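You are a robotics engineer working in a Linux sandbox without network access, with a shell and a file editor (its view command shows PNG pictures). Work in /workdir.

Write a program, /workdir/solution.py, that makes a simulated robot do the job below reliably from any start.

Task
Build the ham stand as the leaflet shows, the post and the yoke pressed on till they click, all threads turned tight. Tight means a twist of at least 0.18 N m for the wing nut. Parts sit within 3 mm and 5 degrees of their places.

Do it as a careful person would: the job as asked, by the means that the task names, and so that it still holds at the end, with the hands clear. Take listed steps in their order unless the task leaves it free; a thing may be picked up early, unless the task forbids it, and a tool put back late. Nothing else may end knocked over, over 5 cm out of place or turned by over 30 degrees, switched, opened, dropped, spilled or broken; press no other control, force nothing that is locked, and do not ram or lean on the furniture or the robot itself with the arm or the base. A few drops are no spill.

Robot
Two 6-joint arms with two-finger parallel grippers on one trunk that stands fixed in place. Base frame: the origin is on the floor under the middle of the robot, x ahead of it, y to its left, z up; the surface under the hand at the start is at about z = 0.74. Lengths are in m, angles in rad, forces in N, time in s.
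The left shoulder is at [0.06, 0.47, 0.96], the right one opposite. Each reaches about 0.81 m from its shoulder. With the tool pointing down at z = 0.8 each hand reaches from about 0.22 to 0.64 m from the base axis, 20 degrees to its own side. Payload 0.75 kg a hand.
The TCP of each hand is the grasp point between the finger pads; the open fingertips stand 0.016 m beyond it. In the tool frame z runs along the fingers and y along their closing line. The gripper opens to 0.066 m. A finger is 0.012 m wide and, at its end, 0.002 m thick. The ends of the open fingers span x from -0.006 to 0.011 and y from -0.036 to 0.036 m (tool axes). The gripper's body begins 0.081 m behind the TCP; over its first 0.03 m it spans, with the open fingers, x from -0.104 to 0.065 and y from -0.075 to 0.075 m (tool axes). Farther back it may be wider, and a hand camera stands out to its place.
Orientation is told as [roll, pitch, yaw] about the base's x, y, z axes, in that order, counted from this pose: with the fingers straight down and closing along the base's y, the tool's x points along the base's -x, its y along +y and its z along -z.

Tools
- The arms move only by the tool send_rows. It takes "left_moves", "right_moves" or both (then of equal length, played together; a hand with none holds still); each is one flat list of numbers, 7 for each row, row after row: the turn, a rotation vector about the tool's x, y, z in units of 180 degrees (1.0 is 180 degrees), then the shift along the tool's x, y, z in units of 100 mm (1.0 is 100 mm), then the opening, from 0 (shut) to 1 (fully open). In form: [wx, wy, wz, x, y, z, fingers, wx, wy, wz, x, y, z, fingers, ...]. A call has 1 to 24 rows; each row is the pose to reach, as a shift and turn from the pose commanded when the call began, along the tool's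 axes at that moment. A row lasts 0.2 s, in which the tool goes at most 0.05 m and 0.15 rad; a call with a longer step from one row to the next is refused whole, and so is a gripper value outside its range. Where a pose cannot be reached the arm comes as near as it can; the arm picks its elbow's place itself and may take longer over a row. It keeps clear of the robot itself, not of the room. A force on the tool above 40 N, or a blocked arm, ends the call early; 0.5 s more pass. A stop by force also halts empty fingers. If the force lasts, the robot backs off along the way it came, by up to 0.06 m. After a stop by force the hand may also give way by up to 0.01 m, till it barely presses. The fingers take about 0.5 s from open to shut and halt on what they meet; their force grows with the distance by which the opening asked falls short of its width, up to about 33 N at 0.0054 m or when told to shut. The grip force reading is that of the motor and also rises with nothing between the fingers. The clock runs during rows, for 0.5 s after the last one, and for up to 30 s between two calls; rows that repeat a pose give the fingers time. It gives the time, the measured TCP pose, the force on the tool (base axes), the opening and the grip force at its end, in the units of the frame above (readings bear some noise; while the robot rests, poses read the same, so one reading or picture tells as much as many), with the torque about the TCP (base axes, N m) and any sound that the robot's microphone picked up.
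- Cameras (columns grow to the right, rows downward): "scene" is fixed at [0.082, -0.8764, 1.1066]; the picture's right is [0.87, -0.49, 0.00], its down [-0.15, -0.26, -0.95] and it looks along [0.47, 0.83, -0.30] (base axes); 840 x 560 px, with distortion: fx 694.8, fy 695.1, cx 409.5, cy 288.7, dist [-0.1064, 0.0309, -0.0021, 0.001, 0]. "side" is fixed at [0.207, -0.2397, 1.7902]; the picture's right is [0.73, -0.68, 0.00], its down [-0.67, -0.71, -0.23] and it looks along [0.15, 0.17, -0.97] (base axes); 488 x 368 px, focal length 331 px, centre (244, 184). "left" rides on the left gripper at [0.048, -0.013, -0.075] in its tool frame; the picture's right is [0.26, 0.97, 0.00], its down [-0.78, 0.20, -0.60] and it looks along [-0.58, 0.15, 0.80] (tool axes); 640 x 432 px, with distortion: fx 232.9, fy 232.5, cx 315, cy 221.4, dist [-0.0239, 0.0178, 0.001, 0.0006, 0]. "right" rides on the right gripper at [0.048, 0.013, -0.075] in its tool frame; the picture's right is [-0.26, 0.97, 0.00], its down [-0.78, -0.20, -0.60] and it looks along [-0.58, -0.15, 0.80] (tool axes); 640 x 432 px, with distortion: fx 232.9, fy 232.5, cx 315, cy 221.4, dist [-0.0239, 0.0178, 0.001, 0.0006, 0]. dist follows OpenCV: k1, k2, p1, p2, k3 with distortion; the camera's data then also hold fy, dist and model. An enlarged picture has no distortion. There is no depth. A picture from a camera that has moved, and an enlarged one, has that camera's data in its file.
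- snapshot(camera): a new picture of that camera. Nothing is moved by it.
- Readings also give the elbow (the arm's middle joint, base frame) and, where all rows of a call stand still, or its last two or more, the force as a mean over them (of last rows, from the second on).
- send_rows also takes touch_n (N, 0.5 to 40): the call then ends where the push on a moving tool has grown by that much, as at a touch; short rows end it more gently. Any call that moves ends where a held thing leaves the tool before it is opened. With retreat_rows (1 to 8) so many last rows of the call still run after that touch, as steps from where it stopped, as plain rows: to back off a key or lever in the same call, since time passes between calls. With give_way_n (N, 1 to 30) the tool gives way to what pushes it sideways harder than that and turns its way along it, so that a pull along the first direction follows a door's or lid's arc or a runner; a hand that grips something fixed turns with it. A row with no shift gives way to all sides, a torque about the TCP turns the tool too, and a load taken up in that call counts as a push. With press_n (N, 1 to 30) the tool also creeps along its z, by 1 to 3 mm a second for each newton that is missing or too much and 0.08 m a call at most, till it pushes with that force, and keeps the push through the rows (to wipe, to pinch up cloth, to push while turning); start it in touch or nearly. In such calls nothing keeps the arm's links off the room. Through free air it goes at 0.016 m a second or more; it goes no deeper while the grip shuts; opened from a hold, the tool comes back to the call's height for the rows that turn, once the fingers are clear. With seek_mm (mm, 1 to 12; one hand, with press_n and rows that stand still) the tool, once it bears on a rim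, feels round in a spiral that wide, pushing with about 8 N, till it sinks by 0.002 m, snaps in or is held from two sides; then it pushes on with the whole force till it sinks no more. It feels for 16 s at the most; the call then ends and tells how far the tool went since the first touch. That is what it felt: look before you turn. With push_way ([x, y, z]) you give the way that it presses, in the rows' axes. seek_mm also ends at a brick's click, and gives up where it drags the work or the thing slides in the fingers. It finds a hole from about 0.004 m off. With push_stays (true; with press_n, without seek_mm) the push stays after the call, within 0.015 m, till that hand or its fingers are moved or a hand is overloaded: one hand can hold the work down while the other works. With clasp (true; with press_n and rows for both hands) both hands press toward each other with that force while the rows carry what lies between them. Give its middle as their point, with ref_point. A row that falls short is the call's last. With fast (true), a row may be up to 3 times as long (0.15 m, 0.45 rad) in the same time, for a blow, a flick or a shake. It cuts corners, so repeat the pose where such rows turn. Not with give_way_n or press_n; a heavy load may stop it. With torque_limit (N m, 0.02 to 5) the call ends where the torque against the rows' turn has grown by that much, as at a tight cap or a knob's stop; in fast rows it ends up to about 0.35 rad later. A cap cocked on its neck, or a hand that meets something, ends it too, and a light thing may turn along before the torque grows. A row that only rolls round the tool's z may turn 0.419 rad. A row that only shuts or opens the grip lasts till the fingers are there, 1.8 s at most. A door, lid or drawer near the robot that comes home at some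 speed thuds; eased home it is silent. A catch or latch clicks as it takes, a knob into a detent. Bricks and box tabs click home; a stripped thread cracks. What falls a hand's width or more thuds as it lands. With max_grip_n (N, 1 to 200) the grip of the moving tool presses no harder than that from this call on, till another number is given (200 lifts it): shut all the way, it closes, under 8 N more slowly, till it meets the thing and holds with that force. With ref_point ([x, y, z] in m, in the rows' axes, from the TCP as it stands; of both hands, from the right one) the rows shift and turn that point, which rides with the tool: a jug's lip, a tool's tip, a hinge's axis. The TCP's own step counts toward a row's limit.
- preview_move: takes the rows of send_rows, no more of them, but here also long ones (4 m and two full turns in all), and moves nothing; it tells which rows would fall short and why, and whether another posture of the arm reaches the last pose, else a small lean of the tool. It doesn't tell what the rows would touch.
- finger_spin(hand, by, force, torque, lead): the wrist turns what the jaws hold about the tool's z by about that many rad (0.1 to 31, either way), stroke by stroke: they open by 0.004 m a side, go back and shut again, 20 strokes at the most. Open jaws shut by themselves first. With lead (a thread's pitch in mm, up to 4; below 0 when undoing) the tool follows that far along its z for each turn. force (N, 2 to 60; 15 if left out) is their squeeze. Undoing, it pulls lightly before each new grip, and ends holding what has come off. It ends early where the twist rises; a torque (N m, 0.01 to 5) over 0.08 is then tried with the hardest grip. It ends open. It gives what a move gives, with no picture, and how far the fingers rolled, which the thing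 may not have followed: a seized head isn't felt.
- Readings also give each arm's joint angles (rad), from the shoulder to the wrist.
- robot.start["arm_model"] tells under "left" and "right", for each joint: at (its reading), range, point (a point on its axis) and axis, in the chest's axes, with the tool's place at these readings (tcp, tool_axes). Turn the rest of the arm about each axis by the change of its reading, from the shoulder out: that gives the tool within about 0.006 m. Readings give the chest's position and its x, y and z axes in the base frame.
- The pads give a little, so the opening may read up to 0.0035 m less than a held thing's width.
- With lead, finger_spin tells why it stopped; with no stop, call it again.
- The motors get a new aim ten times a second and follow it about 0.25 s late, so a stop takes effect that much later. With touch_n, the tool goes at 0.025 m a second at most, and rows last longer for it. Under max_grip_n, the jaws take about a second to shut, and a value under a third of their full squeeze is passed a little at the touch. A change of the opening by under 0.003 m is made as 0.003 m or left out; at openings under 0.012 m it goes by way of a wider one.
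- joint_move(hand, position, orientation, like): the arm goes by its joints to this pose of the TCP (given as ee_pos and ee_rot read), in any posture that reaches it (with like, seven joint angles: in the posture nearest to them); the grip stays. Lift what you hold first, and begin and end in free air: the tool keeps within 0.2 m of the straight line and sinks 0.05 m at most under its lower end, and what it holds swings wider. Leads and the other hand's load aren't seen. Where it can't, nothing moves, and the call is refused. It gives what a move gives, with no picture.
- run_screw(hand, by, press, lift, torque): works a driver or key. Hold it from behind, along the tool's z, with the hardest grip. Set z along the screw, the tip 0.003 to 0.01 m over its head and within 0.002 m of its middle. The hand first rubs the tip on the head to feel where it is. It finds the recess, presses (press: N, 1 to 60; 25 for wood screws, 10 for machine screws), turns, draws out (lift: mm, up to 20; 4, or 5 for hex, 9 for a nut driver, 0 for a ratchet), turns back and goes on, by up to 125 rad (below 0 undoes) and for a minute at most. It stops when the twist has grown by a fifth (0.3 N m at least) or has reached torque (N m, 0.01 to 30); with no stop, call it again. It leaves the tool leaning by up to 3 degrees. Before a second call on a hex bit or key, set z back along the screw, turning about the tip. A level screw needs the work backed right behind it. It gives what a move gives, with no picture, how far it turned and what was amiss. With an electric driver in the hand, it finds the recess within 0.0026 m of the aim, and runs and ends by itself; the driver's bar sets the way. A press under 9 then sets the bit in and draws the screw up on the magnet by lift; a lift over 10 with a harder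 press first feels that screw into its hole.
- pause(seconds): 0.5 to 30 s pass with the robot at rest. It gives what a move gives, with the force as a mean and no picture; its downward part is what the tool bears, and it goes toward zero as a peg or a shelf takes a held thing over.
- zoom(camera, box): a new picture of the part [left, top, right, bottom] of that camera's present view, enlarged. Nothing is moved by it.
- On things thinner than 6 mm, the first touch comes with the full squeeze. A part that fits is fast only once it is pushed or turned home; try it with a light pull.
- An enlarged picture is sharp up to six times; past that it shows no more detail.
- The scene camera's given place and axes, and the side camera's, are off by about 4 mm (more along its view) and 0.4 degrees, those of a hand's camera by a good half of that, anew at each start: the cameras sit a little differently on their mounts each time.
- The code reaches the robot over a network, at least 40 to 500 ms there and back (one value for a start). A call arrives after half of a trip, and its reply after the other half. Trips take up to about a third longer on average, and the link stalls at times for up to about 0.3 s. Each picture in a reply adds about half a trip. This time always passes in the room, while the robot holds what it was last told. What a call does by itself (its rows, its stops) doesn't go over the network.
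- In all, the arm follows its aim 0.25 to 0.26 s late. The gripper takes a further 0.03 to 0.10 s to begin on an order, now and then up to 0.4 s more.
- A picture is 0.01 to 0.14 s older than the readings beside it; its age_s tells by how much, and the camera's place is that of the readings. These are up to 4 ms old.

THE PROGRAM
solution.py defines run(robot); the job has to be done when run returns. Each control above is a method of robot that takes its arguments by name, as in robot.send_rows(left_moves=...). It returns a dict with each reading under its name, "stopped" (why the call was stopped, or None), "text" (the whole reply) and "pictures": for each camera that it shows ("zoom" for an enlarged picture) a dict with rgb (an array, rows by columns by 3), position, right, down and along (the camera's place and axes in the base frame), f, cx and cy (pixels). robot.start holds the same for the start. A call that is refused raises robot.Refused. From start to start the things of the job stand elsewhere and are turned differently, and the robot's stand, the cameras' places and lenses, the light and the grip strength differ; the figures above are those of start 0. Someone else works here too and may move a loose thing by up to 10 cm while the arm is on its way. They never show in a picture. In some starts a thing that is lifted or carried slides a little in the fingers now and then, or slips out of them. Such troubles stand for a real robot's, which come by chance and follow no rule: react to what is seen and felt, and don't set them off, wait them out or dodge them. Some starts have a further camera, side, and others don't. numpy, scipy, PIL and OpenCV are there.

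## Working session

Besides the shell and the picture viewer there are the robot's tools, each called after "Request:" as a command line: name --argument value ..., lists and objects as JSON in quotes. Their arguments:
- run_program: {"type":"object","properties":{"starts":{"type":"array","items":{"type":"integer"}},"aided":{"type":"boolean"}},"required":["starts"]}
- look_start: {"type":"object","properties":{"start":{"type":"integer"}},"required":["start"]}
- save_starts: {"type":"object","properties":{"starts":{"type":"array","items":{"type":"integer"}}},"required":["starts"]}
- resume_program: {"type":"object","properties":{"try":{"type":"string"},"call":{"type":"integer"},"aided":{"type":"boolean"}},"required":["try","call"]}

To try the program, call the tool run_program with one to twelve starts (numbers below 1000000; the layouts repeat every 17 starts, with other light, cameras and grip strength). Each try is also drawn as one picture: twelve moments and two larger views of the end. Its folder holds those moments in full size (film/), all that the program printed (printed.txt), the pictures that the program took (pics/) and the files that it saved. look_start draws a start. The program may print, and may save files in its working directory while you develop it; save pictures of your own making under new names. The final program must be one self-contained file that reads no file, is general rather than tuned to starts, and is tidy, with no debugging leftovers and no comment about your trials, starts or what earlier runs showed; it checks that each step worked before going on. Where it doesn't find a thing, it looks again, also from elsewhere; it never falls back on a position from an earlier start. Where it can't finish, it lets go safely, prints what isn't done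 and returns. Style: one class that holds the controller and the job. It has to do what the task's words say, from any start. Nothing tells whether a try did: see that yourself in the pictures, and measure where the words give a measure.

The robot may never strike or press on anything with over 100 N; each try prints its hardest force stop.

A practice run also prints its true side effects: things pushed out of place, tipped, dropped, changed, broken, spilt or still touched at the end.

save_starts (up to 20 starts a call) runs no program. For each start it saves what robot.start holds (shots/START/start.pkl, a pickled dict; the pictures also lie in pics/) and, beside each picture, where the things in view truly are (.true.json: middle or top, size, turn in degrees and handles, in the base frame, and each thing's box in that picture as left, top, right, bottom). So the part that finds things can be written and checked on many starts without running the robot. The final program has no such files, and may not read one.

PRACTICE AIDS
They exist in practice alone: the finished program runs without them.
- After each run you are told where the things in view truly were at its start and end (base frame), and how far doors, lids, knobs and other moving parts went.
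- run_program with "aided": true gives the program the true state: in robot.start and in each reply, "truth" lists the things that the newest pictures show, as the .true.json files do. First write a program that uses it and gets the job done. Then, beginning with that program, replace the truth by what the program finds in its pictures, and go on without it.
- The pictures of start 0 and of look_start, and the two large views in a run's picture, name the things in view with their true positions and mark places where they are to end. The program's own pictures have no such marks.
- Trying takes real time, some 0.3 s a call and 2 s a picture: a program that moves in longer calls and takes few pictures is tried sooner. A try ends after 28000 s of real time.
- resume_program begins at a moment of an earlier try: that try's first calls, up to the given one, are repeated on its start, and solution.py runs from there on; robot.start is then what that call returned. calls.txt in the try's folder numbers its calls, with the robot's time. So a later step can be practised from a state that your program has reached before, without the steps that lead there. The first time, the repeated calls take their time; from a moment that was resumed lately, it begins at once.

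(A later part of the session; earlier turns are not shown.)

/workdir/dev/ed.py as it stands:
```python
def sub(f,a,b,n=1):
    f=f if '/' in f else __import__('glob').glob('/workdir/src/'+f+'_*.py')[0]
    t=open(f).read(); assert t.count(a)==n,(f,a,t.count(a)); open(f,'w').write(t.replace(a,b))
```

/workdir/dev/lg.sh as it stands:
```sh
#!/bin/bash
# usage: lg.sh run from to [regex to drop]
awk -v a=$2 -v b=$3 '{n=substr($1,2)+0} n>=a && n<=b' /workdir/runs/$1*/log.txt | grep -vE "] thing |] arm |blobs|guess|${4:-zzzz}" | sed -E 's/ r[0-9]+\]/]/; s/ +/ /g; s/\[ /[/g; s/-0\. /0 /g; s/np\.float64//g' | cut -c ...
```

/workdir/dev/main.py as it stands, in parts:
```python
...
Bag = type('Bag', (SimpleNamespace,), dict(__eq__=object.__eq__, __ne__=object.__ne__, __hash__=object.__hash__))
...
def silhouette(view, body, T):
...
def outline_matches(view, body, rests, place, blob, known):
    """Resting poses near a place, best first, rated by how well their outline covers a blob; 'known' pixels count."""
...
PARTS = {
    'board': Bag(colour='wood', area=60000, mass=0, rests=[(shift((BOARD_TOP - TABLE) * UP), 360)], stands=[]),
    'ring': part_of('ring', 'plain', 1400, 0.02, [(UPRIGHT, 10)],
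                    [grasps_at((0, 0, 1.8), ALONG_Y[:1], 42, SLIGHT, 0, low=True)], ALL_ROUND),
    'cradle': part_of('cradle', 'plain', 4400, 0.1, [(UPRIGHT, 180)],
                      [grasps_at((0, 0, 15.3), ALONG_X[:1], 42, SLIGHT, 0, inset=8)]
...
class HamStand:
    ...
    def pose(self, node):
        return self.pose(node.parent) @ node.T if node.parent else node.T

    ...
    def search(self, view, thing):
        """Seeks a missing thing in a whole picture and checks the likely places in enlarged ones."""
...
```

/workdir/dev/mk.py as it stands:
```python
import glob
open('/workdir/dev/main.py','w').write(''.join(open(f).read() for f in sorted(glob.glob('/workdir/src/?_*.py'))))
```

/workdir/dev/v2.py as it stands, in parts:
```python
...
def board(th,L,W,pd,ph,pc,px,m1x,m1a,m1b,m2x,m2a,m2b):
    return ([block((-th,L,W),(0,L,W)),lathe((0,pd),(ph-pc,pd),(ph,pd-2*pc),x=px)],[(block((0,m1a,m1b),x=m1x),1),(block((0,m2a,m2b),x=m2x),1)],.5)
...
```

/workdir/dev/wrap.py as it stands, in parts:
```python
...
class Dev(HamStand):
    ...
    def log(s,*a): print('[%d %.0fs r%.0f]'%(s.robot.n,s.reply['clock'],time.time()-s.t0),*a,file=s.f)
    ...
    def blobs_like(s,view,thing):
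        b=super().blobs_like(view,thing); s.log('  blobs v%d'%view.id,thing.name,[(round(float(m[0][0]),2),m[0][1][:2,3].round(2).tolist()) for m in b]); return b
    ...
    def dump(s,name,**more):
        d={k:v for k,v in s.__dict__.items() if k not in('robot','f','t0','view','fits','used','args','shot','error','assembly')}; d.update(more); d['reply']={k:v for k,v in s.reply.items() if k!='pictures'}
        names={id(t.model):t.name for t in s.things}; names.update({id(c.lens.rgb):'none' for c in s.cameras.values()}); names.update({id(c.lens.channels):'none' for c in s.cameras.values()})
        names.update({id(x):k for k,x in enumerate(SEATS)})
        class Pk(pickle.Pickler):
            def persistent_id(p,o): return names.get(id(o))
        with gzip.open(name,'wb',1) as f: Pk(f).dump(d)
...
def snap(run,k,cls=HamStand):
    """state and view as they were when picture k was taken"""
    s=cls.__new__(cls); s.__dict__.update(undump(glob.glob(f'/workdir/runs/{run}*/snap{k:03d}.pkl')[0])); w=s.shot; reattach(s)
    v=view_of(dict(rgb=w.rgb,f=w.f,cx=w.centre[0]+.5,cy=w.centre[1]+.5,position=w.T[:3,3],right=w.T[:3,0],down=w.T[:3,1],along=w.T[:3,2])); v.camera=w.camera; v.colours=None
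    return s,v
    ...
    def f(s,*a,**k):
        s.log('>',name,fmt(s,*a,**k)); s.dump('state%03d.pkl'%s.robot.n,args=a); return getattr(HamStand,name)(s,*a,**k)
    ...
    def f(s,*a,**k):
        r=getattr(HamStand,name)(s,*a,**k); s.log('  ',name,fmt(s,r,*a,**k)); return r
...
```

View /workdir/pics/a.png

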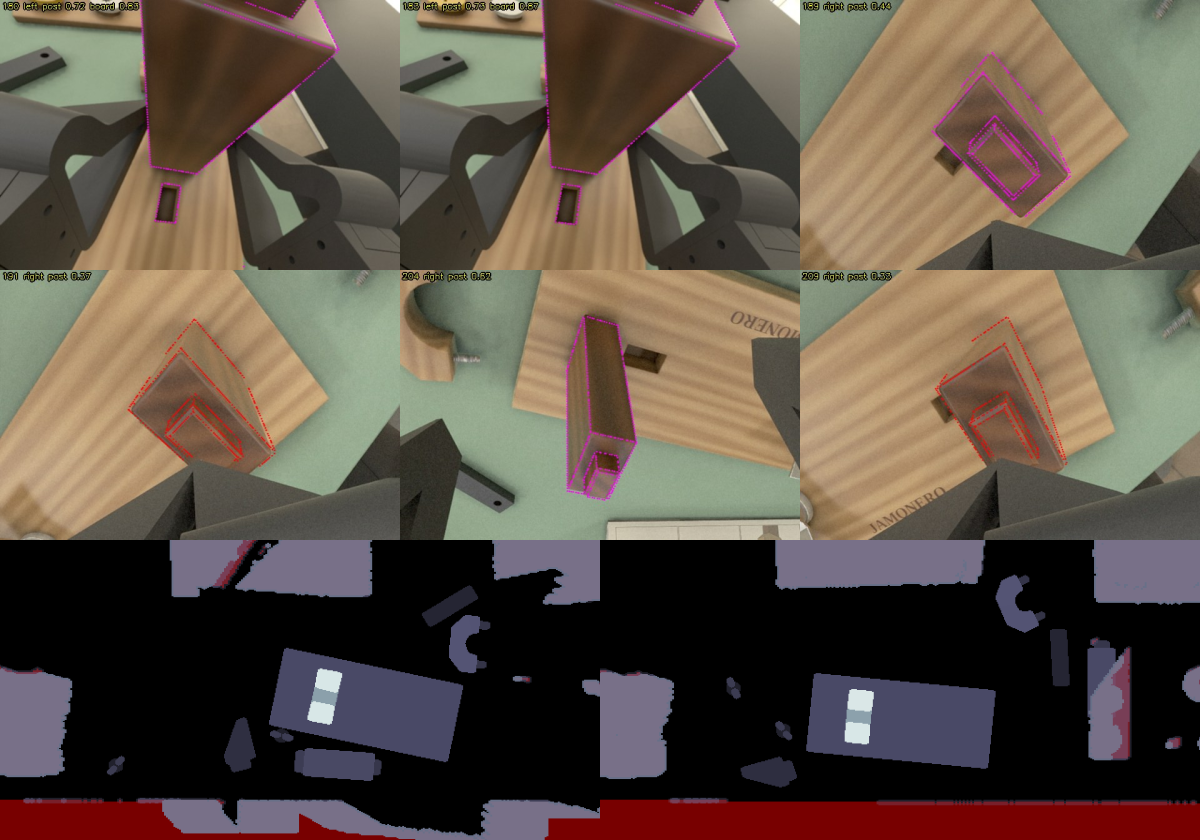

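```bash
cd /workdir; dev/lg.sh 028_start119 104 190 "follow|doubt|set_fingers| board " 120 | awk 'NR<34 || /TROUBLE|>/'; echo; dev/lg.sh 028_start132 255 345 "follow|doubt|set_fingers| board " 120 | awk 'NR<30 || /TROUBLE|>/'; echo; dev/lg.sh 028_start128 205 240 "follow|doubt| board " 120 | head -40; grep -E "(guess|blobs).* post" runs/028_start133/log.txt | tail -12 | cut -c1-140
```

```text
[106 194s] v106 left ring 0.80 n 196 d [0.1 0.1 0.2 0. 0. -0.1] m2 0 
[108 197s] v108 left ring 0.80 n 187 d [0. 0.3 0.3 0. 0. 0 ] m2 1 
[110 200s] v110 left ring 0.78 n 183 d [-0.6 -0.1 -0.3 0.1 0.1 0. ] m2 2 
[110 200s] trim [0.5 0 -0.8 0.1 -0.1 0.1] -> ok
[113 204s] v113 left ring 0.71 n 156 d [0.2 1.4 0.8 0. -0.1 0. ] m2 3 
[113 204s] > insert ring lean 30
[116 212s] v116 left ring 0.66 0.68 n 159 d [0.2 -0.1 -0.1 0 -0.1 0. ] m2 0 
[118 212s] v118 left ring 0.67 0.69 n 167 d [0.1 0 -0.1 0 0 0. ] m2 0 
[120 216s] v120 left ring 0.63 0.65 n 162 d [0.1 0 -0.1 0 0 0. ] m2 0 
[121 219s] trim [1.6 -0.2 0.4 -0.2 -0.3 0.1] -> [0.2 1.3 -0.7 0.2 0.2 0.3] [0. 0. 0. 5. -10. -2.]
[122 219s] v122 left ring 0.66 0.67 n 155 d [0.1 0 0 0 0 0 ] m2 0 
[123 221s] trim [0.5 1.1 -0.3 0.1 0.1 0.2] -> [-0.7 0.4 -0.6 0.1 0.4 -0.1] [0. 0. 0. 9. 0. -10.]
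[124 224s] trim [-0.7 0.4 -9.6 0.1 0.4 -0.1] -> [-0.7 0.9 -6.3 0.2 0.3 -0.1] [0. 6. 0. 0. -7. -2.]
[125 224s] v125 left ring 0.67 0.68 n 154 d [0. 0 0 0. 0. -0.] m2 0 
[125 224s] height_over [0.8 0.4 20.6 0.2 -0.2 0.1]
[126 227s] trim [-0.4 0.8 4.4 0.2 0.2 -0.1] -> [0.6 -1.6 1. -0.4 0.1 -0.1] [0. -10. 5. 0. 14. 4.]
[127 227s] v127 left ring 0.65 0.67 n 156 d [0. 0 0 0. 0 -0.] m2 0 
[128 229s] trim [0.5 -1.2 -0.6 -0.3 0.1 -0.1] -> [-0.7 1.4 -2.3 0.3 0.5 0.1] [0. 0. -2. 0. -11. 0.]
[129 229s] v129 left ring 0.66 0.68 n 153 d [0.1 0 0 0. 0 0 ] m2 0 
[130 232s] trim [-0.4 0.9 -1.5 0.2 0.4 0.1] -> [1.3 -0.7 -0.2 -0.1 -0.2 -0.2] [0. 0. 0. -7. 11. 1.]
[131 234s] trim [1.3 -0.7 -9.2 -0.1 -0.2 -0.2] -> [0.2 0.9 -4.5 0.2 0.2 0.1] [0. 10. 0. 5. -18. -1.]
[132 234s] v132 left ring 0.68 0.68 n 160 d [0. 0 0 0. 0. -0.] m2 0 
[132 234s] height_over [1.2 0 20.2 0.3 -0.2 -0.2]
[133 237s] trim [0. 1.2 4.8 0.2 0.3 0.2] -> [-0.3 0.9 -0.3 0.2 0.1 -0.2] [0. -6. -7. -2. 16. -2.]
[134 237s] v134 left ring 0.66 0.69 n 151 d [0. 0 0 0. 0. 0.] m2 0 
[135 239s] trim [-1.5 0.3 -0.9 0. 0.2 -0.2] -> [0.2 0.5 -0.1 -0.1 -0.2 0.2] [0. 0. 0. -12. 3. 14.]
[136 239s] v136 left ring 0.67 0.68 n 170 d [0. 0 0 0. 0 -0.] m2 0 
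[137 242s] trim [0.1 1. -0.4 0. -0.2 0.2] -> [-0.9 0 -0.6 -0.1 0 -0.1] [0. 0. 0. 9. 2. -9.]
[138 244s] trim [-0.9 -0.1 -9.6 -0.1 0 -0.1] -> [-1.8 1.4 -6. 0.2 0.3 0.1] [0. 6. 4. 5. -19. -3.]
[139 244s] v139 left ring 0.66 0.66 n 150 d [0. 0 0 0. 0. -0.] m2 0 
[139 244s] height_over [1.3 0.3 20.6 0.3 -0.2 -0.1]
[140 247s] trim [-0.3 1.3 4.4 0.2 0.3 0.1] -> [-0.1 -0.9 0.6 -0.3 0.2 -0.1] [0. -8. 0. 2. 17. 1.]
[141 247s] v141 left ring 0.64 0.65 n 166 d [0. 0 0 0. 0. -0.] m2 0 
[142 250s] trim [1. -1.5 -0.4 -0.3 0.2 -0.1] -> [-0.2 -1.2 1.9 -0.2 0.5 -0.2] [0. 5. 0. 8. -8. -7.]
[143 250s] trim [-0.5 -0.4 0.8 -0.1 0.6 -0.1] -> ok
[144 253s] trim [-0.6 -0.4 -8.2 -0.1 0.6 -0.1] -> [0.4 0.5 -4.7 -0.1 0.3 -0.4] [-2. 9. -7. -1. 2. -7.]
[146 256s] trim [0.9 -0.5 -7.1 -2. -3.1 -0.2] -> [0.5 0.5 -8.3 0.7 -0.9 0.4] [0. -39. 96. 45. -114. -49.]
[148 258s] trim [-0.6 0.6 5.5 0.5 -1. 0.5] -> [-1.3 0.5 -1.6 0.5 -0.7 0.5] [0. -12. 0. 2. 9. 2.]
[150 261s] trim [-1.8 2.3 -3.7 0.7 -0.6 0.5] -> [1.3 -0.5 1.3 0.4 -1.2 0.5] [0. -2. 17. -5. -5. 0.]
[152 264s] trim [1.6 -1.1 2.6 0.3 -1.3 0.5] -> [-0.5 0.7 0.8 0.8 -0.7 0.6] [0. 0. 0. 12. -13. -9.]
[153 266s] trim [-0.4 0.8 -8.2 0.8 -0.7 0.6] -> [-0.4 0.8 -3.2 0.8 -0.7 0.6] [0. 9. 0. 3. -8. -5.]
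[155 269s] trim [-0.7 1.4 -7.2 0.9 -0.7 0.6] -> [-0.5 2.5 -7.1 0.9 -0.5 0.8] [-2. 2. -3. 4. 0. -1.]
[157 272s] trim [-0.7 0.4 6.2 -0.1 -2.2 0.8] -> [-0.4 0.9 0.9 0.1 -0.3 0.4] [-10. -16. 26. 66. -20. -62.]
[159 274s] trim [-0.9 -0.5 0.5 -0.1 -0.5 0.6] -> [-0.5 0.4 0.4 0.3 -0.7 0.4] [0. 0. 0. -5. -3. -3.]
[160 274s] trim [-0.5 0.5 0.3 0.3 -0.6 0.4] -> ok
[161 277s] trim [-0.4 0.6 -8.7 0.3 -0.6 0.4] -> [-1.7 2.4 -6.1 0.6 -0.3 0.6] [0. 9. -5. 7. -11. -5.]
[163 280s] trim [-1.2 3.6 3.5 0.7 -0.3 0.6] -> [-0.4 0.2 1.6 -0.2 -0.7 0.2] [0. -5. -4. -7. 28. 8.]
[163 280s] TROUBLE the ring does not go on [('step', 1785), ('mount', 1726), ('carry', 1692), ('insert', 1526), ('engage
[166 284s] > pick ring left g2 seat 1 goal [0.48 -0.04 0.77] lean 29
[166 284s] > insert ring lean 30
[173 295s] trim [1.4 -0.6 1. -0.3 -0.5 0.1] -> [0.2 1.3 -0.4 0.3 -0.1 0.2] [0. 0. 0. 7. -11. -8.]
[175 297s] trim [0.2 1. -0.3 0.3 -0.1 0.2] -> [0.3 0.2 -0.5 0. -0.1 0.1] [0. -1. 0. 0. 5. 1.]
[176 300s] trim [0.3 0.2 -9.5 0. -0.1 0.1] -> [0.4 -0.1 1.1 -0.2 -0.1 0.4] [0. 19. 0. 10. -15. -7.]
[184 310s] > pick cradle left g9 seat 1 goal [0.48 -0.04 0.78] lean 40

[259 435s] v259 left brace 0.75 n 426 d [-0.5 0. -0.3 0.1 0 0.7] m2 0 
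[259 435s] > pick brace left g138 seat 1 goal [0.41 -0.1 0.77] lean 40
[262 442s] v262 left brace 0.79 n 359 d [0.7 -0.5 0 0 0 -0.6] m2 1 
[264 445s] v264 left brace 0.81 n 353 d [0.1 0.4 0.1 0.1 0 0 ] m2 1 
[266 448s] v266 left brace 0.80 n 355 d [0.6 -0.4 0.2 0 -0.1 0 ] m2 2 
[266 448s] trim [0.3 0.2 -1.2 0 0 0.3] -> ok
[269 452s] v269 left brace 0.84 n 300 d [0.1 0 0.1 0.2 -0.3 0.2] m2 0 
[269 452s] > insert brace lean 40
[272 462s] v272 left brace 0.83 n 298 d [0. 0. 0.2 -0.1 0. 0. ] m2 0 
[274 462s] v274 left brace 0.82 n 291 d [0. 0. 0.1 0 0. 0 ] m2 0 
[276 465s] v276 left brace 0.79 n 274 d [0. 0. 0. 0 0 0.] m2 0 
[278 468s] v278 left brace 0.78 n 198 d [0. 0. 0. 0 0 -0.] m2 0 
[278 468s] trim [-0.5 0. -1.8 0.3 0.1 0 ] -> ok
[279 471s] trim [-0.5 0.1 -10.8 0.3 0.1 0 ] -> [-2.8 1.2 -6.2 0.7 0.4 -0.2] [2. 9. 1. -11. -15. 14.]
[280 471s] v280 left brace 0.74 n 255 d [0 0 0 0. 0 -0.] m2 1 
[280 471s] height_over [0.3 2.7 19. 0.4 -0.6 0.2]
[281 473s] trim [-2.8 0.7 4.2 0.7 0.4 -0.2] -> [-0.7 -0.8 1.5 0.3 -0.4 0.1] [2. 0. -12. 4. 26. -11.]
[282 473s] v282 left brace 0.73 n 265 d [0 0 0 0. 0 -0.] m2 1 
[282 473s] trim [-0.3 -0.2 -0.1 0.3 -0.3 0.2] -> ok
[283 476s] trim [-0.3 -0.2 -9.1 0.3 -0.3 0.2] -> [-0.8 0.4 -4.2 0.5 -0.5 0.2] [2. 11. -3. -11. -5. 11.]
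[284 476s] v284 left brace 0.74 n 250 d [0 0. 0 0. 0 -0.] m2 0 
[284 476s] height_over [0.3 1.3 18.1 -0.4 -0.7 -0.2]
[285 479s] trim [-1.1 0.8 -7.9 0.6 -0.4 0.2] -> [-1.4 1.1 -7.7 0.8 -0.9 0. ] [3. 5. -7. -8. 5. 0.]
[286 479s] v286 left brace 0.68 0.75 n 254 d [0 0 0. 0. 0. -0.] m2 1 
[286 479s] height_over [0.7 1.5 17.9 -0.8 -0.9 -0.1]
[287 481s] trim [-1.2 1. 5.2 0.8 -0.9 0.1] -> [-0.4 0.5 0.3 0.7 -1. 0.2] [0. -9. 0. 5. 10. -7.]
[288 481s] v288 left brace 0.69 0.77 n 255 d [0. 0 0 0. 0. -0.] m2 1 
[289 484s] trim [-1.6 0.6 -0.8 0.8 -1. 0.2] -> [0.3 0.1 -1.9 0.6 -1.2 0.9] [0. 0. -5. 0. 14. 5.]
[290 484s] v290 left brace 0.69 0.77 n 261 d [0. 0 0. 0. 0. -0.] m2 1 
[291 486s] trim [0. 0.2 -2. 0.6 -1.2 0.8] -> [-4.4 0.6 -2.2 0.1 0.1 0.2] [-5. 0. -6. 31. -14. -21.]
[292 489s] trim [-4.5 0.6 -11.2 0.1 0.1 0.2] -> [-4.6 1.8 -7.1 1. 0.1 0 ] [2. -2. 25. -28. -28. 28.]
[294 491s] trim [-3.5 0.9 4.1 0.9 0.1 -0.1] -> [-1.3 -0.2 -0.3 0.3 -0.7 0.4] [1. 2. -23. 11. 35. -19.]
[296 493s] trim [-0.1 -0.7 -1.9 0.4 -0.7 0.4] -> [-1.5 -0.3 -2. 0.7 -0.5 0.5] [2. 0. 2. -7. -5. 10.]
[298 496s] trim [-1.5 0 -2.3 0.7 -0.5 0.5] -> [-2.2 0.2 -2.4 1. -0.6 0.3] [2. 0. 2. -7. -3. 4.]
[299 498s] trim [-2.1 0.3 -11.4 1. -0.6 0.3] -> [-2.1 1.2 -6.4 1.3 -1. 0.3] [2. 12. -4. -14. -4. 10.]
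[301 501s] trim [-3.3 0.4 4.1 0.3 -0.8 0.5] -> [0.1 -0.4 3. 0. -1.6 0.6] [0. -1. -3. -2. 16. -10.]
[303 503s] trim [-0.6 1.2 1.2 0.2 -1.6 0.5] -> [-1.1 0.8 0.8 0.6 -1. 0.5] [0. -13. 27. -10. -21. 21.]
[304 503s] trim [-0.6 0.5 1.3 0.5 -1.1 0.5] -> ok
[305 506s] trim [-0.4 0.6 -7.7 0.5 -1.1 0.5] -> [-2.8 2.3 -5.9 1.3 -0.6 0.2] [1. -1. 14. -16. -25. 19.]
[307 508s] trim [-2.7 0.9 4. 1.2 -0.6 0.2] -> [0.8 -1. 2.1 -0.1 -0.3 0.2] [-10. -11. 4. 38. 7. -33.]
[309 510s] trim [-0.2 -2. 1.1 -0.2 -0.2 0.3] -> [-1.5 -0.8 -1. 0.3 -0.1 0.2] [2. 0. -4. -7. 0. 5.]
[311 513s] trim [-1. -1.1 -0.4 0.2 -0.2 0.2] -> [-1. -0.8 -1.1 0.3 -0.2 0.5] [1. 0. -1. -5. 2. 7.]
[312 515s] trim [-1. -0.7 -10.1 0.3 -0.2 0.5] -> [-3.2 -0.6 -5.5 0.6 -0.4 0.1] [4. 12. -6. -9. -5. 5.]
[314 518s] trim [-3.1 0.6 3.9 0.6 -0.3 0.1] -> [-2.5 0.5 -1.5 0.7 -0.7 0.4] [2. -5. -8. 0. 17. -5.]
[314 518s] TROUBLE the brace does not go on [('step', 1785), ('mount', 1726), ('carry', 1692), ('insert', 1526), ('engag
[317 522s] > pick brace left g138 seat 1 goal [0.41 -0.1 0.77] lean 41
[317 522s] > insert brace lean 40
[325 532s] trim [-0.5 -0.7 -0.8 -0.1 0 0.1] -> ok
[326 534s] trim [-0.5 -0.7 -9.8 -0.1 0 0.1] -> [-0.9 0.3 -4.9 0.2 -0.3 0 ] [2. 11. -2. -14. -7. 10.]
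[328 537s] trim [-0.3 0.1 -7.4 0.2 -0.4 0. ] -> [-0.9 0.4 -7. 0.5 -0.5 0.1] [3. 2. 0. -11. 0. 11.]
[330 540s] trim [-0.6 0.5 5.9 0.5 -0.5 0.2] -> [-0.2 0 1.9 0.4 -0.5 0.3] [0. -6. -3. 7. 10. -7.]
[331 540s] trim [-0.7 0.3 0.2 0.4 -0.5 0.3] -> ok
[332 542s] trim [-0.6 0.4 -8.8 0.4 -0.5 0.3] -> [-1.3 1.3 -6.7 0.5 -0.4 0.3] [0. 7. -6. -2. -2. 3.]
[334 545s] trim [-1.5 -0.3 4.6 0.4 -0.5 0.4] -> [-1.4 -0.3 2.3 0.6 -0.8 0.2] [2. -3. 0. -5. 4. -2.]
[336 548s] trim [-2. 0.6 0.7 0.6 -0.8 0.3] -> [0.9 0.4 0.6 0.6 -1.3 0.7] [0. 0. 0. -7. 10. 4.]
[337 548s] trim [0.4 0.5 0.2 0.7 -1.3 0.6] -> ok
[338 550s] trim [0.6 0.6 -8.8 0.7 -1.3 0.6] -> [-2.7 -0.7 -1.6 1.1 -0.6 -0.1] [2. -2. 32. -17. -40. 26.]

[206 364s] v206 right cradle 0.84 n 419 d [0. 0 0. 0 0. 0.] m2 1 
[206 364s] height_over [0 -0.5 1. -0.1 -0.1 0 ]
[208 367s] set_fingers right ask 54.0 gap 54.5 F 0.0
[209 370s] centre 0.0
[209 370s] set_fast False
[210 370s] v210 right cradle 0.80 n 388 d [0.3 0.3 0. 0 0.1 0. ] m2 1 
[210 370s] set_fast ('cradle', array([0.2, -0.3, 0 , 0.1, 0 , 0 ]))
[210 370s] > pick post right g56 seat 1 goal [0.4 0.14 0.77] lean 30
[213 381s] v213 right post 0.07 0.09 n 397 d [0.1 -1.5 -0.6 -0.2 0. 0 ] REJ 
[213 381s] TROUBLE the post is not where it was [('step', 1785), ('mount', 1726), ('carry', 1691), ('pick', 1402), ('rea
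[215 383s] > find post
[216 383s] v216 right brace 0.91 n 18 d [1.2 -0.6 -1.6 -0.2 -0.1 -0.1] m2 5 
[216 383s] v216 right yoke 0.78 n 175 d [0.1 1.5 0.1 0 0 0.1] m2 3 
[216 383s] v216 right bar 0.96 n 18 d [-0.2 -1.1 -0.3 0 0.1 -0.1] m2 3 
[219 391s] v219 right yoke 0.81 n 107 d [0.3 0.2 -0.1 0. 0 0. ] m2 2 
[219 391s] v219 right bar 0.90 n 36 d [0. 0 0 0. 0. -0.] m2 0 
[219 391s] v219 right nut 0.88 n 30 d [0.3 -0.2 -0.7 -0.1 0. 0 ] m2 3 
[220 391s] v220 right post 0.66 0.66 n 626 d [0.1 0 0 0 0 -0.2] m2 0 
[220 391s] > pick post right g76 seat 0 goal [0.66 -0.23 0.75] lean 15
[222 402s] v222 right post 0.76 n 375 d [0.7 0.3 0. 0. -0.1 -0.1] m2 0 
[224 405s] v224 right post 0.73 n 368 d [-0.3 0 0.1 0 0 0.1] m2 1 
[226 408s] v226 right post 0.68 0.68 n 365 d [-0.7 -0.2 0.1 0 0.1 0.1] m2 2 
[226 408s] trim [-0.1 -0.2 -1.4 0. -0.1 0.1] -> ok
[227 410s] set_fingers right ask 0.0 gap 52.8 F 27.8
[227 410s] TROUBLE the fingers missed the post [('step', 1785), ('mount', 1726), ('carry', 1691), ('pick', 1406)]
[231 415s] set_fingers right ask 66.0 gap 65.5 F 0.2
[232 417s] > pick post right g74 seat 0 goal [0.28 -0.17 0.75] lean 25
[234 424s] v234 right post 0.73 n 453 d [1.3 0.2 0 0 0 0. ] m2 0 
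[236 427s] v236 right post 0.73 n 414 d [0.6 0.2 0.1 0 -0.1 0. ] m2 1 
[238 430s] v238 right post 0.68 0.66 n 389 d [-1. -0.5 0.3 -0.1 0.1 -0.1] m2 8 
[238 430s] trim [-0.5 -0.6 -1.2 0. 0.1 0 ] -> ok
[239 433s] set_fingers right ask 0.0 gap 51.9 F 27.0
[12 11s r31]    guess v12 post [ 0.36 -0.15] 0.45 395
[41 69s r123]   blobs v41 post []
[44 78s r134]   blobs v44 post []
[47 88s r144]   blobs v47 post [(0.82, [0.56, -0.43])]
[48 88s r145]    guess v48 post [ 0.56 -0.43] 0.52 237
[48 88s r145]    guess v48 post [ 0.43 -0.43] 0.55 190
[48 88s r145]    guess v48 post [ 0.43 -0.46] 0.52 182
[48 88s r145]    guess v48 post [ 0.56 -0.42] 0.51 241
[48 88s r145]    guess v48 post [ 0.56 -0.55] 0.31 256
[48 88s r145]    guess v48 post [ 0.45 -0.5 ] 0.52 179
[48 88s r145]    guess v48 post [ 0.54 -0.41] 0.25 299
[48 88s r145]    guess v48 post [ 0.44 -0.4 ] 0.57 216
```

```bash
cd /workdir; dev/lg.sh 028_start126 76 228 "follow|doubt|trim| v[0-9]+ |find_on" 130 | sed -E 's/\{.*//; s/; the commanded.*//'; dev/lg.sh 028_start122 84 135 "follow|doubt|trim| v[0-9]+ |find_on" 130 | sed -E 's/\{.*//; s/; the commanded.*//'; grep -h "heard" runs/02[78]_start*/log.txt | sed -E 's/.*heard: //' | sort | uniq -c;  for d in runs/02[78]_start*; do echo -n "${d: -3}: "; grep -E "set_fingers .* ask 0.0" $d/log.txt | sed -E 's/.* F //' | sort -n | awk '{a[NR]=$1} END{printf "%s %s; ",a[1],a[NR]}'; done
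```

```text
[76 134s] set_fingers right ask 62.0 gap 62.3 F 0.0
[78 136s] > pick brace left g2 seat 0 goal [0.5 0.26 0.75] lean 30
[87 159s] set_fingers left ask 0.0 gap 54.7 F 33.1
[89 162s] > set_down brace
[90 162s] !! send_rows stopped in row 5 (left hand): the held thing left the tool
[93 168s] set_fingers left ask 66.0 gap 66.1 F 0.1
[95 171s] > find brace
[97 171s] > pick brace left g2 seat 0 goal [0.48 0.25 0.75] lean 30
[104 186s] set_fingers left ask 0.0 gap 54.7 F 32.5
[106 188s] > set_down brace
[114 203s] set_fingers left ask 66.0 gap 65.7 F 0.0
[116 206s] > slide [0.61 -0.25 0.77] -> [0.46 -0.24 0.77]
[133 237s] set_fingers left ask 0.0 gap 9.5 F 32.7
[134 238s] set_fingers right ask 0.0 gap 40.3 F 32.6
[135 238s] !! send_rows stopped in row 8 (left hand): the held thing left the tool
[138 244s] set_fingers left ask 31.9 gap 31.9 F 0.1
[142 250s] set_fingers right ask 52.5 gap 52.4 F 0.1
[143 253s] > pick post right g43 seat 0 goal [0.46 -0.44 0.75] lean 0
[151 276s] set_fingers right ask 0.0 gap 49.4 F 33.2
[153 278s] > set_down post
[161 294s] set_fingers right ask 62.0 gap 62.3 F 0.0
[163 296s] > slide [0.57 -0.26 0.77] -> [0.42 -0.24 0.77]
[181 332s] set_fingers left ask 0.0 gap 9.5 F 32.9
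[182 334s] set_fingers right ask 0.0 gap 40.3 F 33.2
[183 334s] !! send_rows stopped in row 11 (left hand): the held thing left the tool
[186 340s] set_fingers left ask 31.9 gap 31.9 F 0.0
[190 346s] set_fingers right ask 52.5 gap 52.4 F 0.0
[191 348s] > slide [0.51 -0.25 0.77] -> [0.44 -0.24 0.77]
[208 382s] set_fingers left ask 0.0 gap 9.5 F 33.2
[209 383s] set_fingers right ask 0.0 gap 40.3 F 33.1
[212 390s] set_fingers left ask 31.9 gap 31.5 F 0.1
[214 392s] set_fingers right ask 52.5 gap 52.4 F 0.1
[218 397s] > pick ring left g4 seat 1 goal [0.43 -0.01 0.77] lean 10
[226 415s] set_fingers left ask 0.0 gap 40.7 F 33.4
[228 417s] > insert ring lean 10
[84 170s] set_fingers right ask 51.5 gap 51.7 F 0.0
[86 172s] > slide [0.62 -0.2 0.77] -> [0.46 -0.26 0.77]
[103 210s] set_fingers left ask 0.0 gap 9.7 F 30.0
[104 212s] set_fingers right ask 0.0 gap 40.5 F 29.6
[105 212s] !! send_rows stopped in row 15 (left hand): the held thing left the tool
[108 220s] set_fingers left ask 31.9 gap 32.1 F 0.0
[112 227s] set_fingers right ask 52.5 gap 52.9 F 0.0
[113 230s] > slide [0.54 -0.23 0.77] -> [0.46 -0.26 0.77]
[134 271s] set_fingers left ask 0.0 gap 9.5 F 30.1
[135 272s] set_fingers right ask 0.0 gap 40.5 F 30.3
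     22 snap
103: 32.8 33.6; 104: 32.3 33.6; 108: 24.3 25.4; 110: 32.5 33.2; 119: 25.5 26.5; 120: 28.8 29.2; 122: 29.6 30.4; 123: 25.8 26.7; 126: 32.5 33.4; 128: 27.0 28.7; 129:  ; 130: 26.6 27.7; 131: 32.6 33.5; 132: 24.7 25.6; 133: 26.6 27.1; 134: 25.3 33.3; 
```

```bash
cd /workdir/dev; cat > e6.py <<'E'
from ed import sub
sub('c','''        """Unexplained patches of a thing's colour and size, each with the best resting poses for its outline."""''','''        """Unexplained patches of a thing's colour and size, each with the best resting poses for its outline."""''')
sub('c',"blobs.append(outline_matches(view, thing.model, rests, place, blob, known))","blobs.append(Bag(mask=blob, known=known, matches=outline_matches(view, thing.model, rests, place, blob, known)))")
sub('c',"return sorted((matches for matches in blobs if matches[0][0] > 0.6), key=lambda matches: -matches[0][0])","return sorted((blob for blob in blobs if blob.matches[0][0] > 0.6), key=lambda blob: -blob.matches[0][0])")
E
python3 e6.py; python3 mk.py; cat > w9.py <<'E'
import os; os.environ['OMP_NUM_THREADS']=os.environ['OPENBLAS_NUM_THREADS']='1'
from wrap import *
import re,collections
from multiprocessing import Pool
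def job(d):
    run=d.split('/')[-1]; out=[]
    ks=sorted({int(m[1]) for l in open(d+'/log.txt') for m in [re.search(r'\] +v(\d+) (left|right) ',l)] if m and int(m[1])<42})
    ks=[k for k in ks if os.path.exists(d+'/snap%03d.pkl'%k)]
    for k in ks:
        s,v=snap(run,k)
        if v.f>300: continue
        for t in s.things:
            if not t.found or not s.board.found: continue
            T=s.pose(t); sil=silhouette(v,t.model,T)>0; t.found=False
            for b in s.blobs_like(v,t):
                m=sil&b.known; dice=2*(m&b.mask).sum()/(m.sum()+b.mask.sum()); dark=v.colours['dark'][b.mask].mean()
                out.append((run[-3:],k,t.name,dice,dark,b.matches[0][0],b.matches[0][1][:2,3]))
            t.found=True
    return out
R=sum(Pool(2).map(job,[d for d in glob.glob('/workdir/runs/02[78]_start*') if '129' not in d]),[]); pickle.dump(R,open('/tmp/R.pkl','wb'))
for name in PARTS:
    a=np.array([r[3:6] for r in R if r[2]==name and r[3]>.3]); f=np.array([r[3:6] for r in R if r[2]==name and r[3]<=.3]).reshape(-1,3)
    print(name,len(a),'dice',np.percentile(a[:,0],[0,5,20,50]),'dark',np.percentile(a[:,1],[0,5,50,95,100]),'rating',np.percentile(a[:,2],[0,5,50]),'| false',len(f),len(f) and np.percentile(f[:,2],[50,90,100]),len(f) and np.percentile(f[:,1],[0,50,100]))
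E
timeout 570 python3 w9.py
```

```text
board 106 dice [0.59 0.78 0.93 0.98] dark [0.01 0.02 0.05 0.13 0.2 ] rating [0.66 0.72 0.92] | false 1 [0.68 0.68 0.68] [0.29 0.29 0.29]
ring 35 dice [0.67 0.71 0.84 0.91] dark [0. 0. 0. 0. 0.] rating [0.9  0.92 0.97] | false 19 [0.65 0.74 0.85] [0. 0. 0.]
cradle 36 dice [0.6  0.73 0.88 0.9 ] dark [0. 0. 0. 0. 0.] rating [0.79 0.85 0.93] | false 16 [0.78 0.8  0.83] [0. 0. 0.]
post 37 dice [0.36 0.72 0.87 0.91] dark [0.7  0.99 1.   1.   1.  ] rating [0.74 0.8  0.9 ] | false 32 [0.75 0.85 0.89] [0.05 0.26 0.99]
brace 36 dice [0.4  0.61 0.8  0.89] dark [0.87 1.   1.   1.   1.  ] rating [0.75 0.84 0.91] | false 52 [0.82 0.88 0.93] [0.01 0.92 1.  ]
yoke 30 dice [0.66 0.73 0.85 0.9 ] dark [0.01 0.03 0.15 0.24 0.3 ] rating [0.8  0.84 0.9 ] | false 24 [0.73 0.83 0.86] [0.05 0.98 1.  ]
bar 39 dice [0.59 0.63 0.76 0.87] dark [0. 0. 0. 0. 0.] rating [0.76 0.83 0.9 ] | false 3 [0.88 0.91 0.91] [0. 0. 0.]
nut 51 dice [0.34 0.43 0.49 0.6 ] dark [0. 0. 0. 0. 0.] rating [0.6  0.63 0.75] | false 79 [0.82 0.87 0.91] [0. 0. 0.]
```

```bash
cd /workdir; python3 - <<'E'
import re,glob,collections
G=collections.defaultdict(list)
for f in sorted(glob.glob('runs/02[78]_start*/log.txt')):
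    best={}
    for l in open(f):
        m=re.search(r'guess v(\d+) (\w+) \[ *([-\d.]+) +([-\d.]+) *\] ([\d.]+) (\d+)',l)
        if m:
            k=(int(m[1]),m[2]); v=(float(m[5]),m[3],m[4],m[6]); best[k]=max(best.get(k,v),v)
    for (k,n),v in best.items(): G[n].append((v[0],f[14:17],k,*v[1:]))
for n,v in G.items():
    v.sort(); print(n,len(v),' '.join('%.2f(%s:%d %s,%s n%s)'%x for x in v if .43<x[0]<.68 and not(x[1]=='129' and n=='yoke' and x[0]<.5))[:900])
E
```

```text
board 16 
ring 17 0.66(120:108 0.56,0.28 n200)
cradle 18 0.65(134:11 0.6,0.35 n457)
post 45 0.45(122:12 0.42,0.14 n332) 0.45(131:12 0.37,0.18 n363) 0.45(134:199 0.4,-0.1 n495) 0.50(134:235 0.4,-0.1 n502) 0.51(134:217 0.4,-0.1 n526) 0.57(133:48 0.44,-0.4 n216) 0.63(130:12 0.38,0.03 n426) 0.63(134:16 0.39,0.04 n665) 0.65(103:29 0.41,-0.04 n671) 0.65(134:204 0.4,-0.1 n437) 0.66(122:13 0.46,-0.05 n406) 0.66(128:220 0.29,-0.21 n626) 0.67(128:17 0.37,-0.05 n689)
brace 20 
nut 52 0.63(134:13 0.51,0.29 n219)
yoke 92 
bar 16 
```

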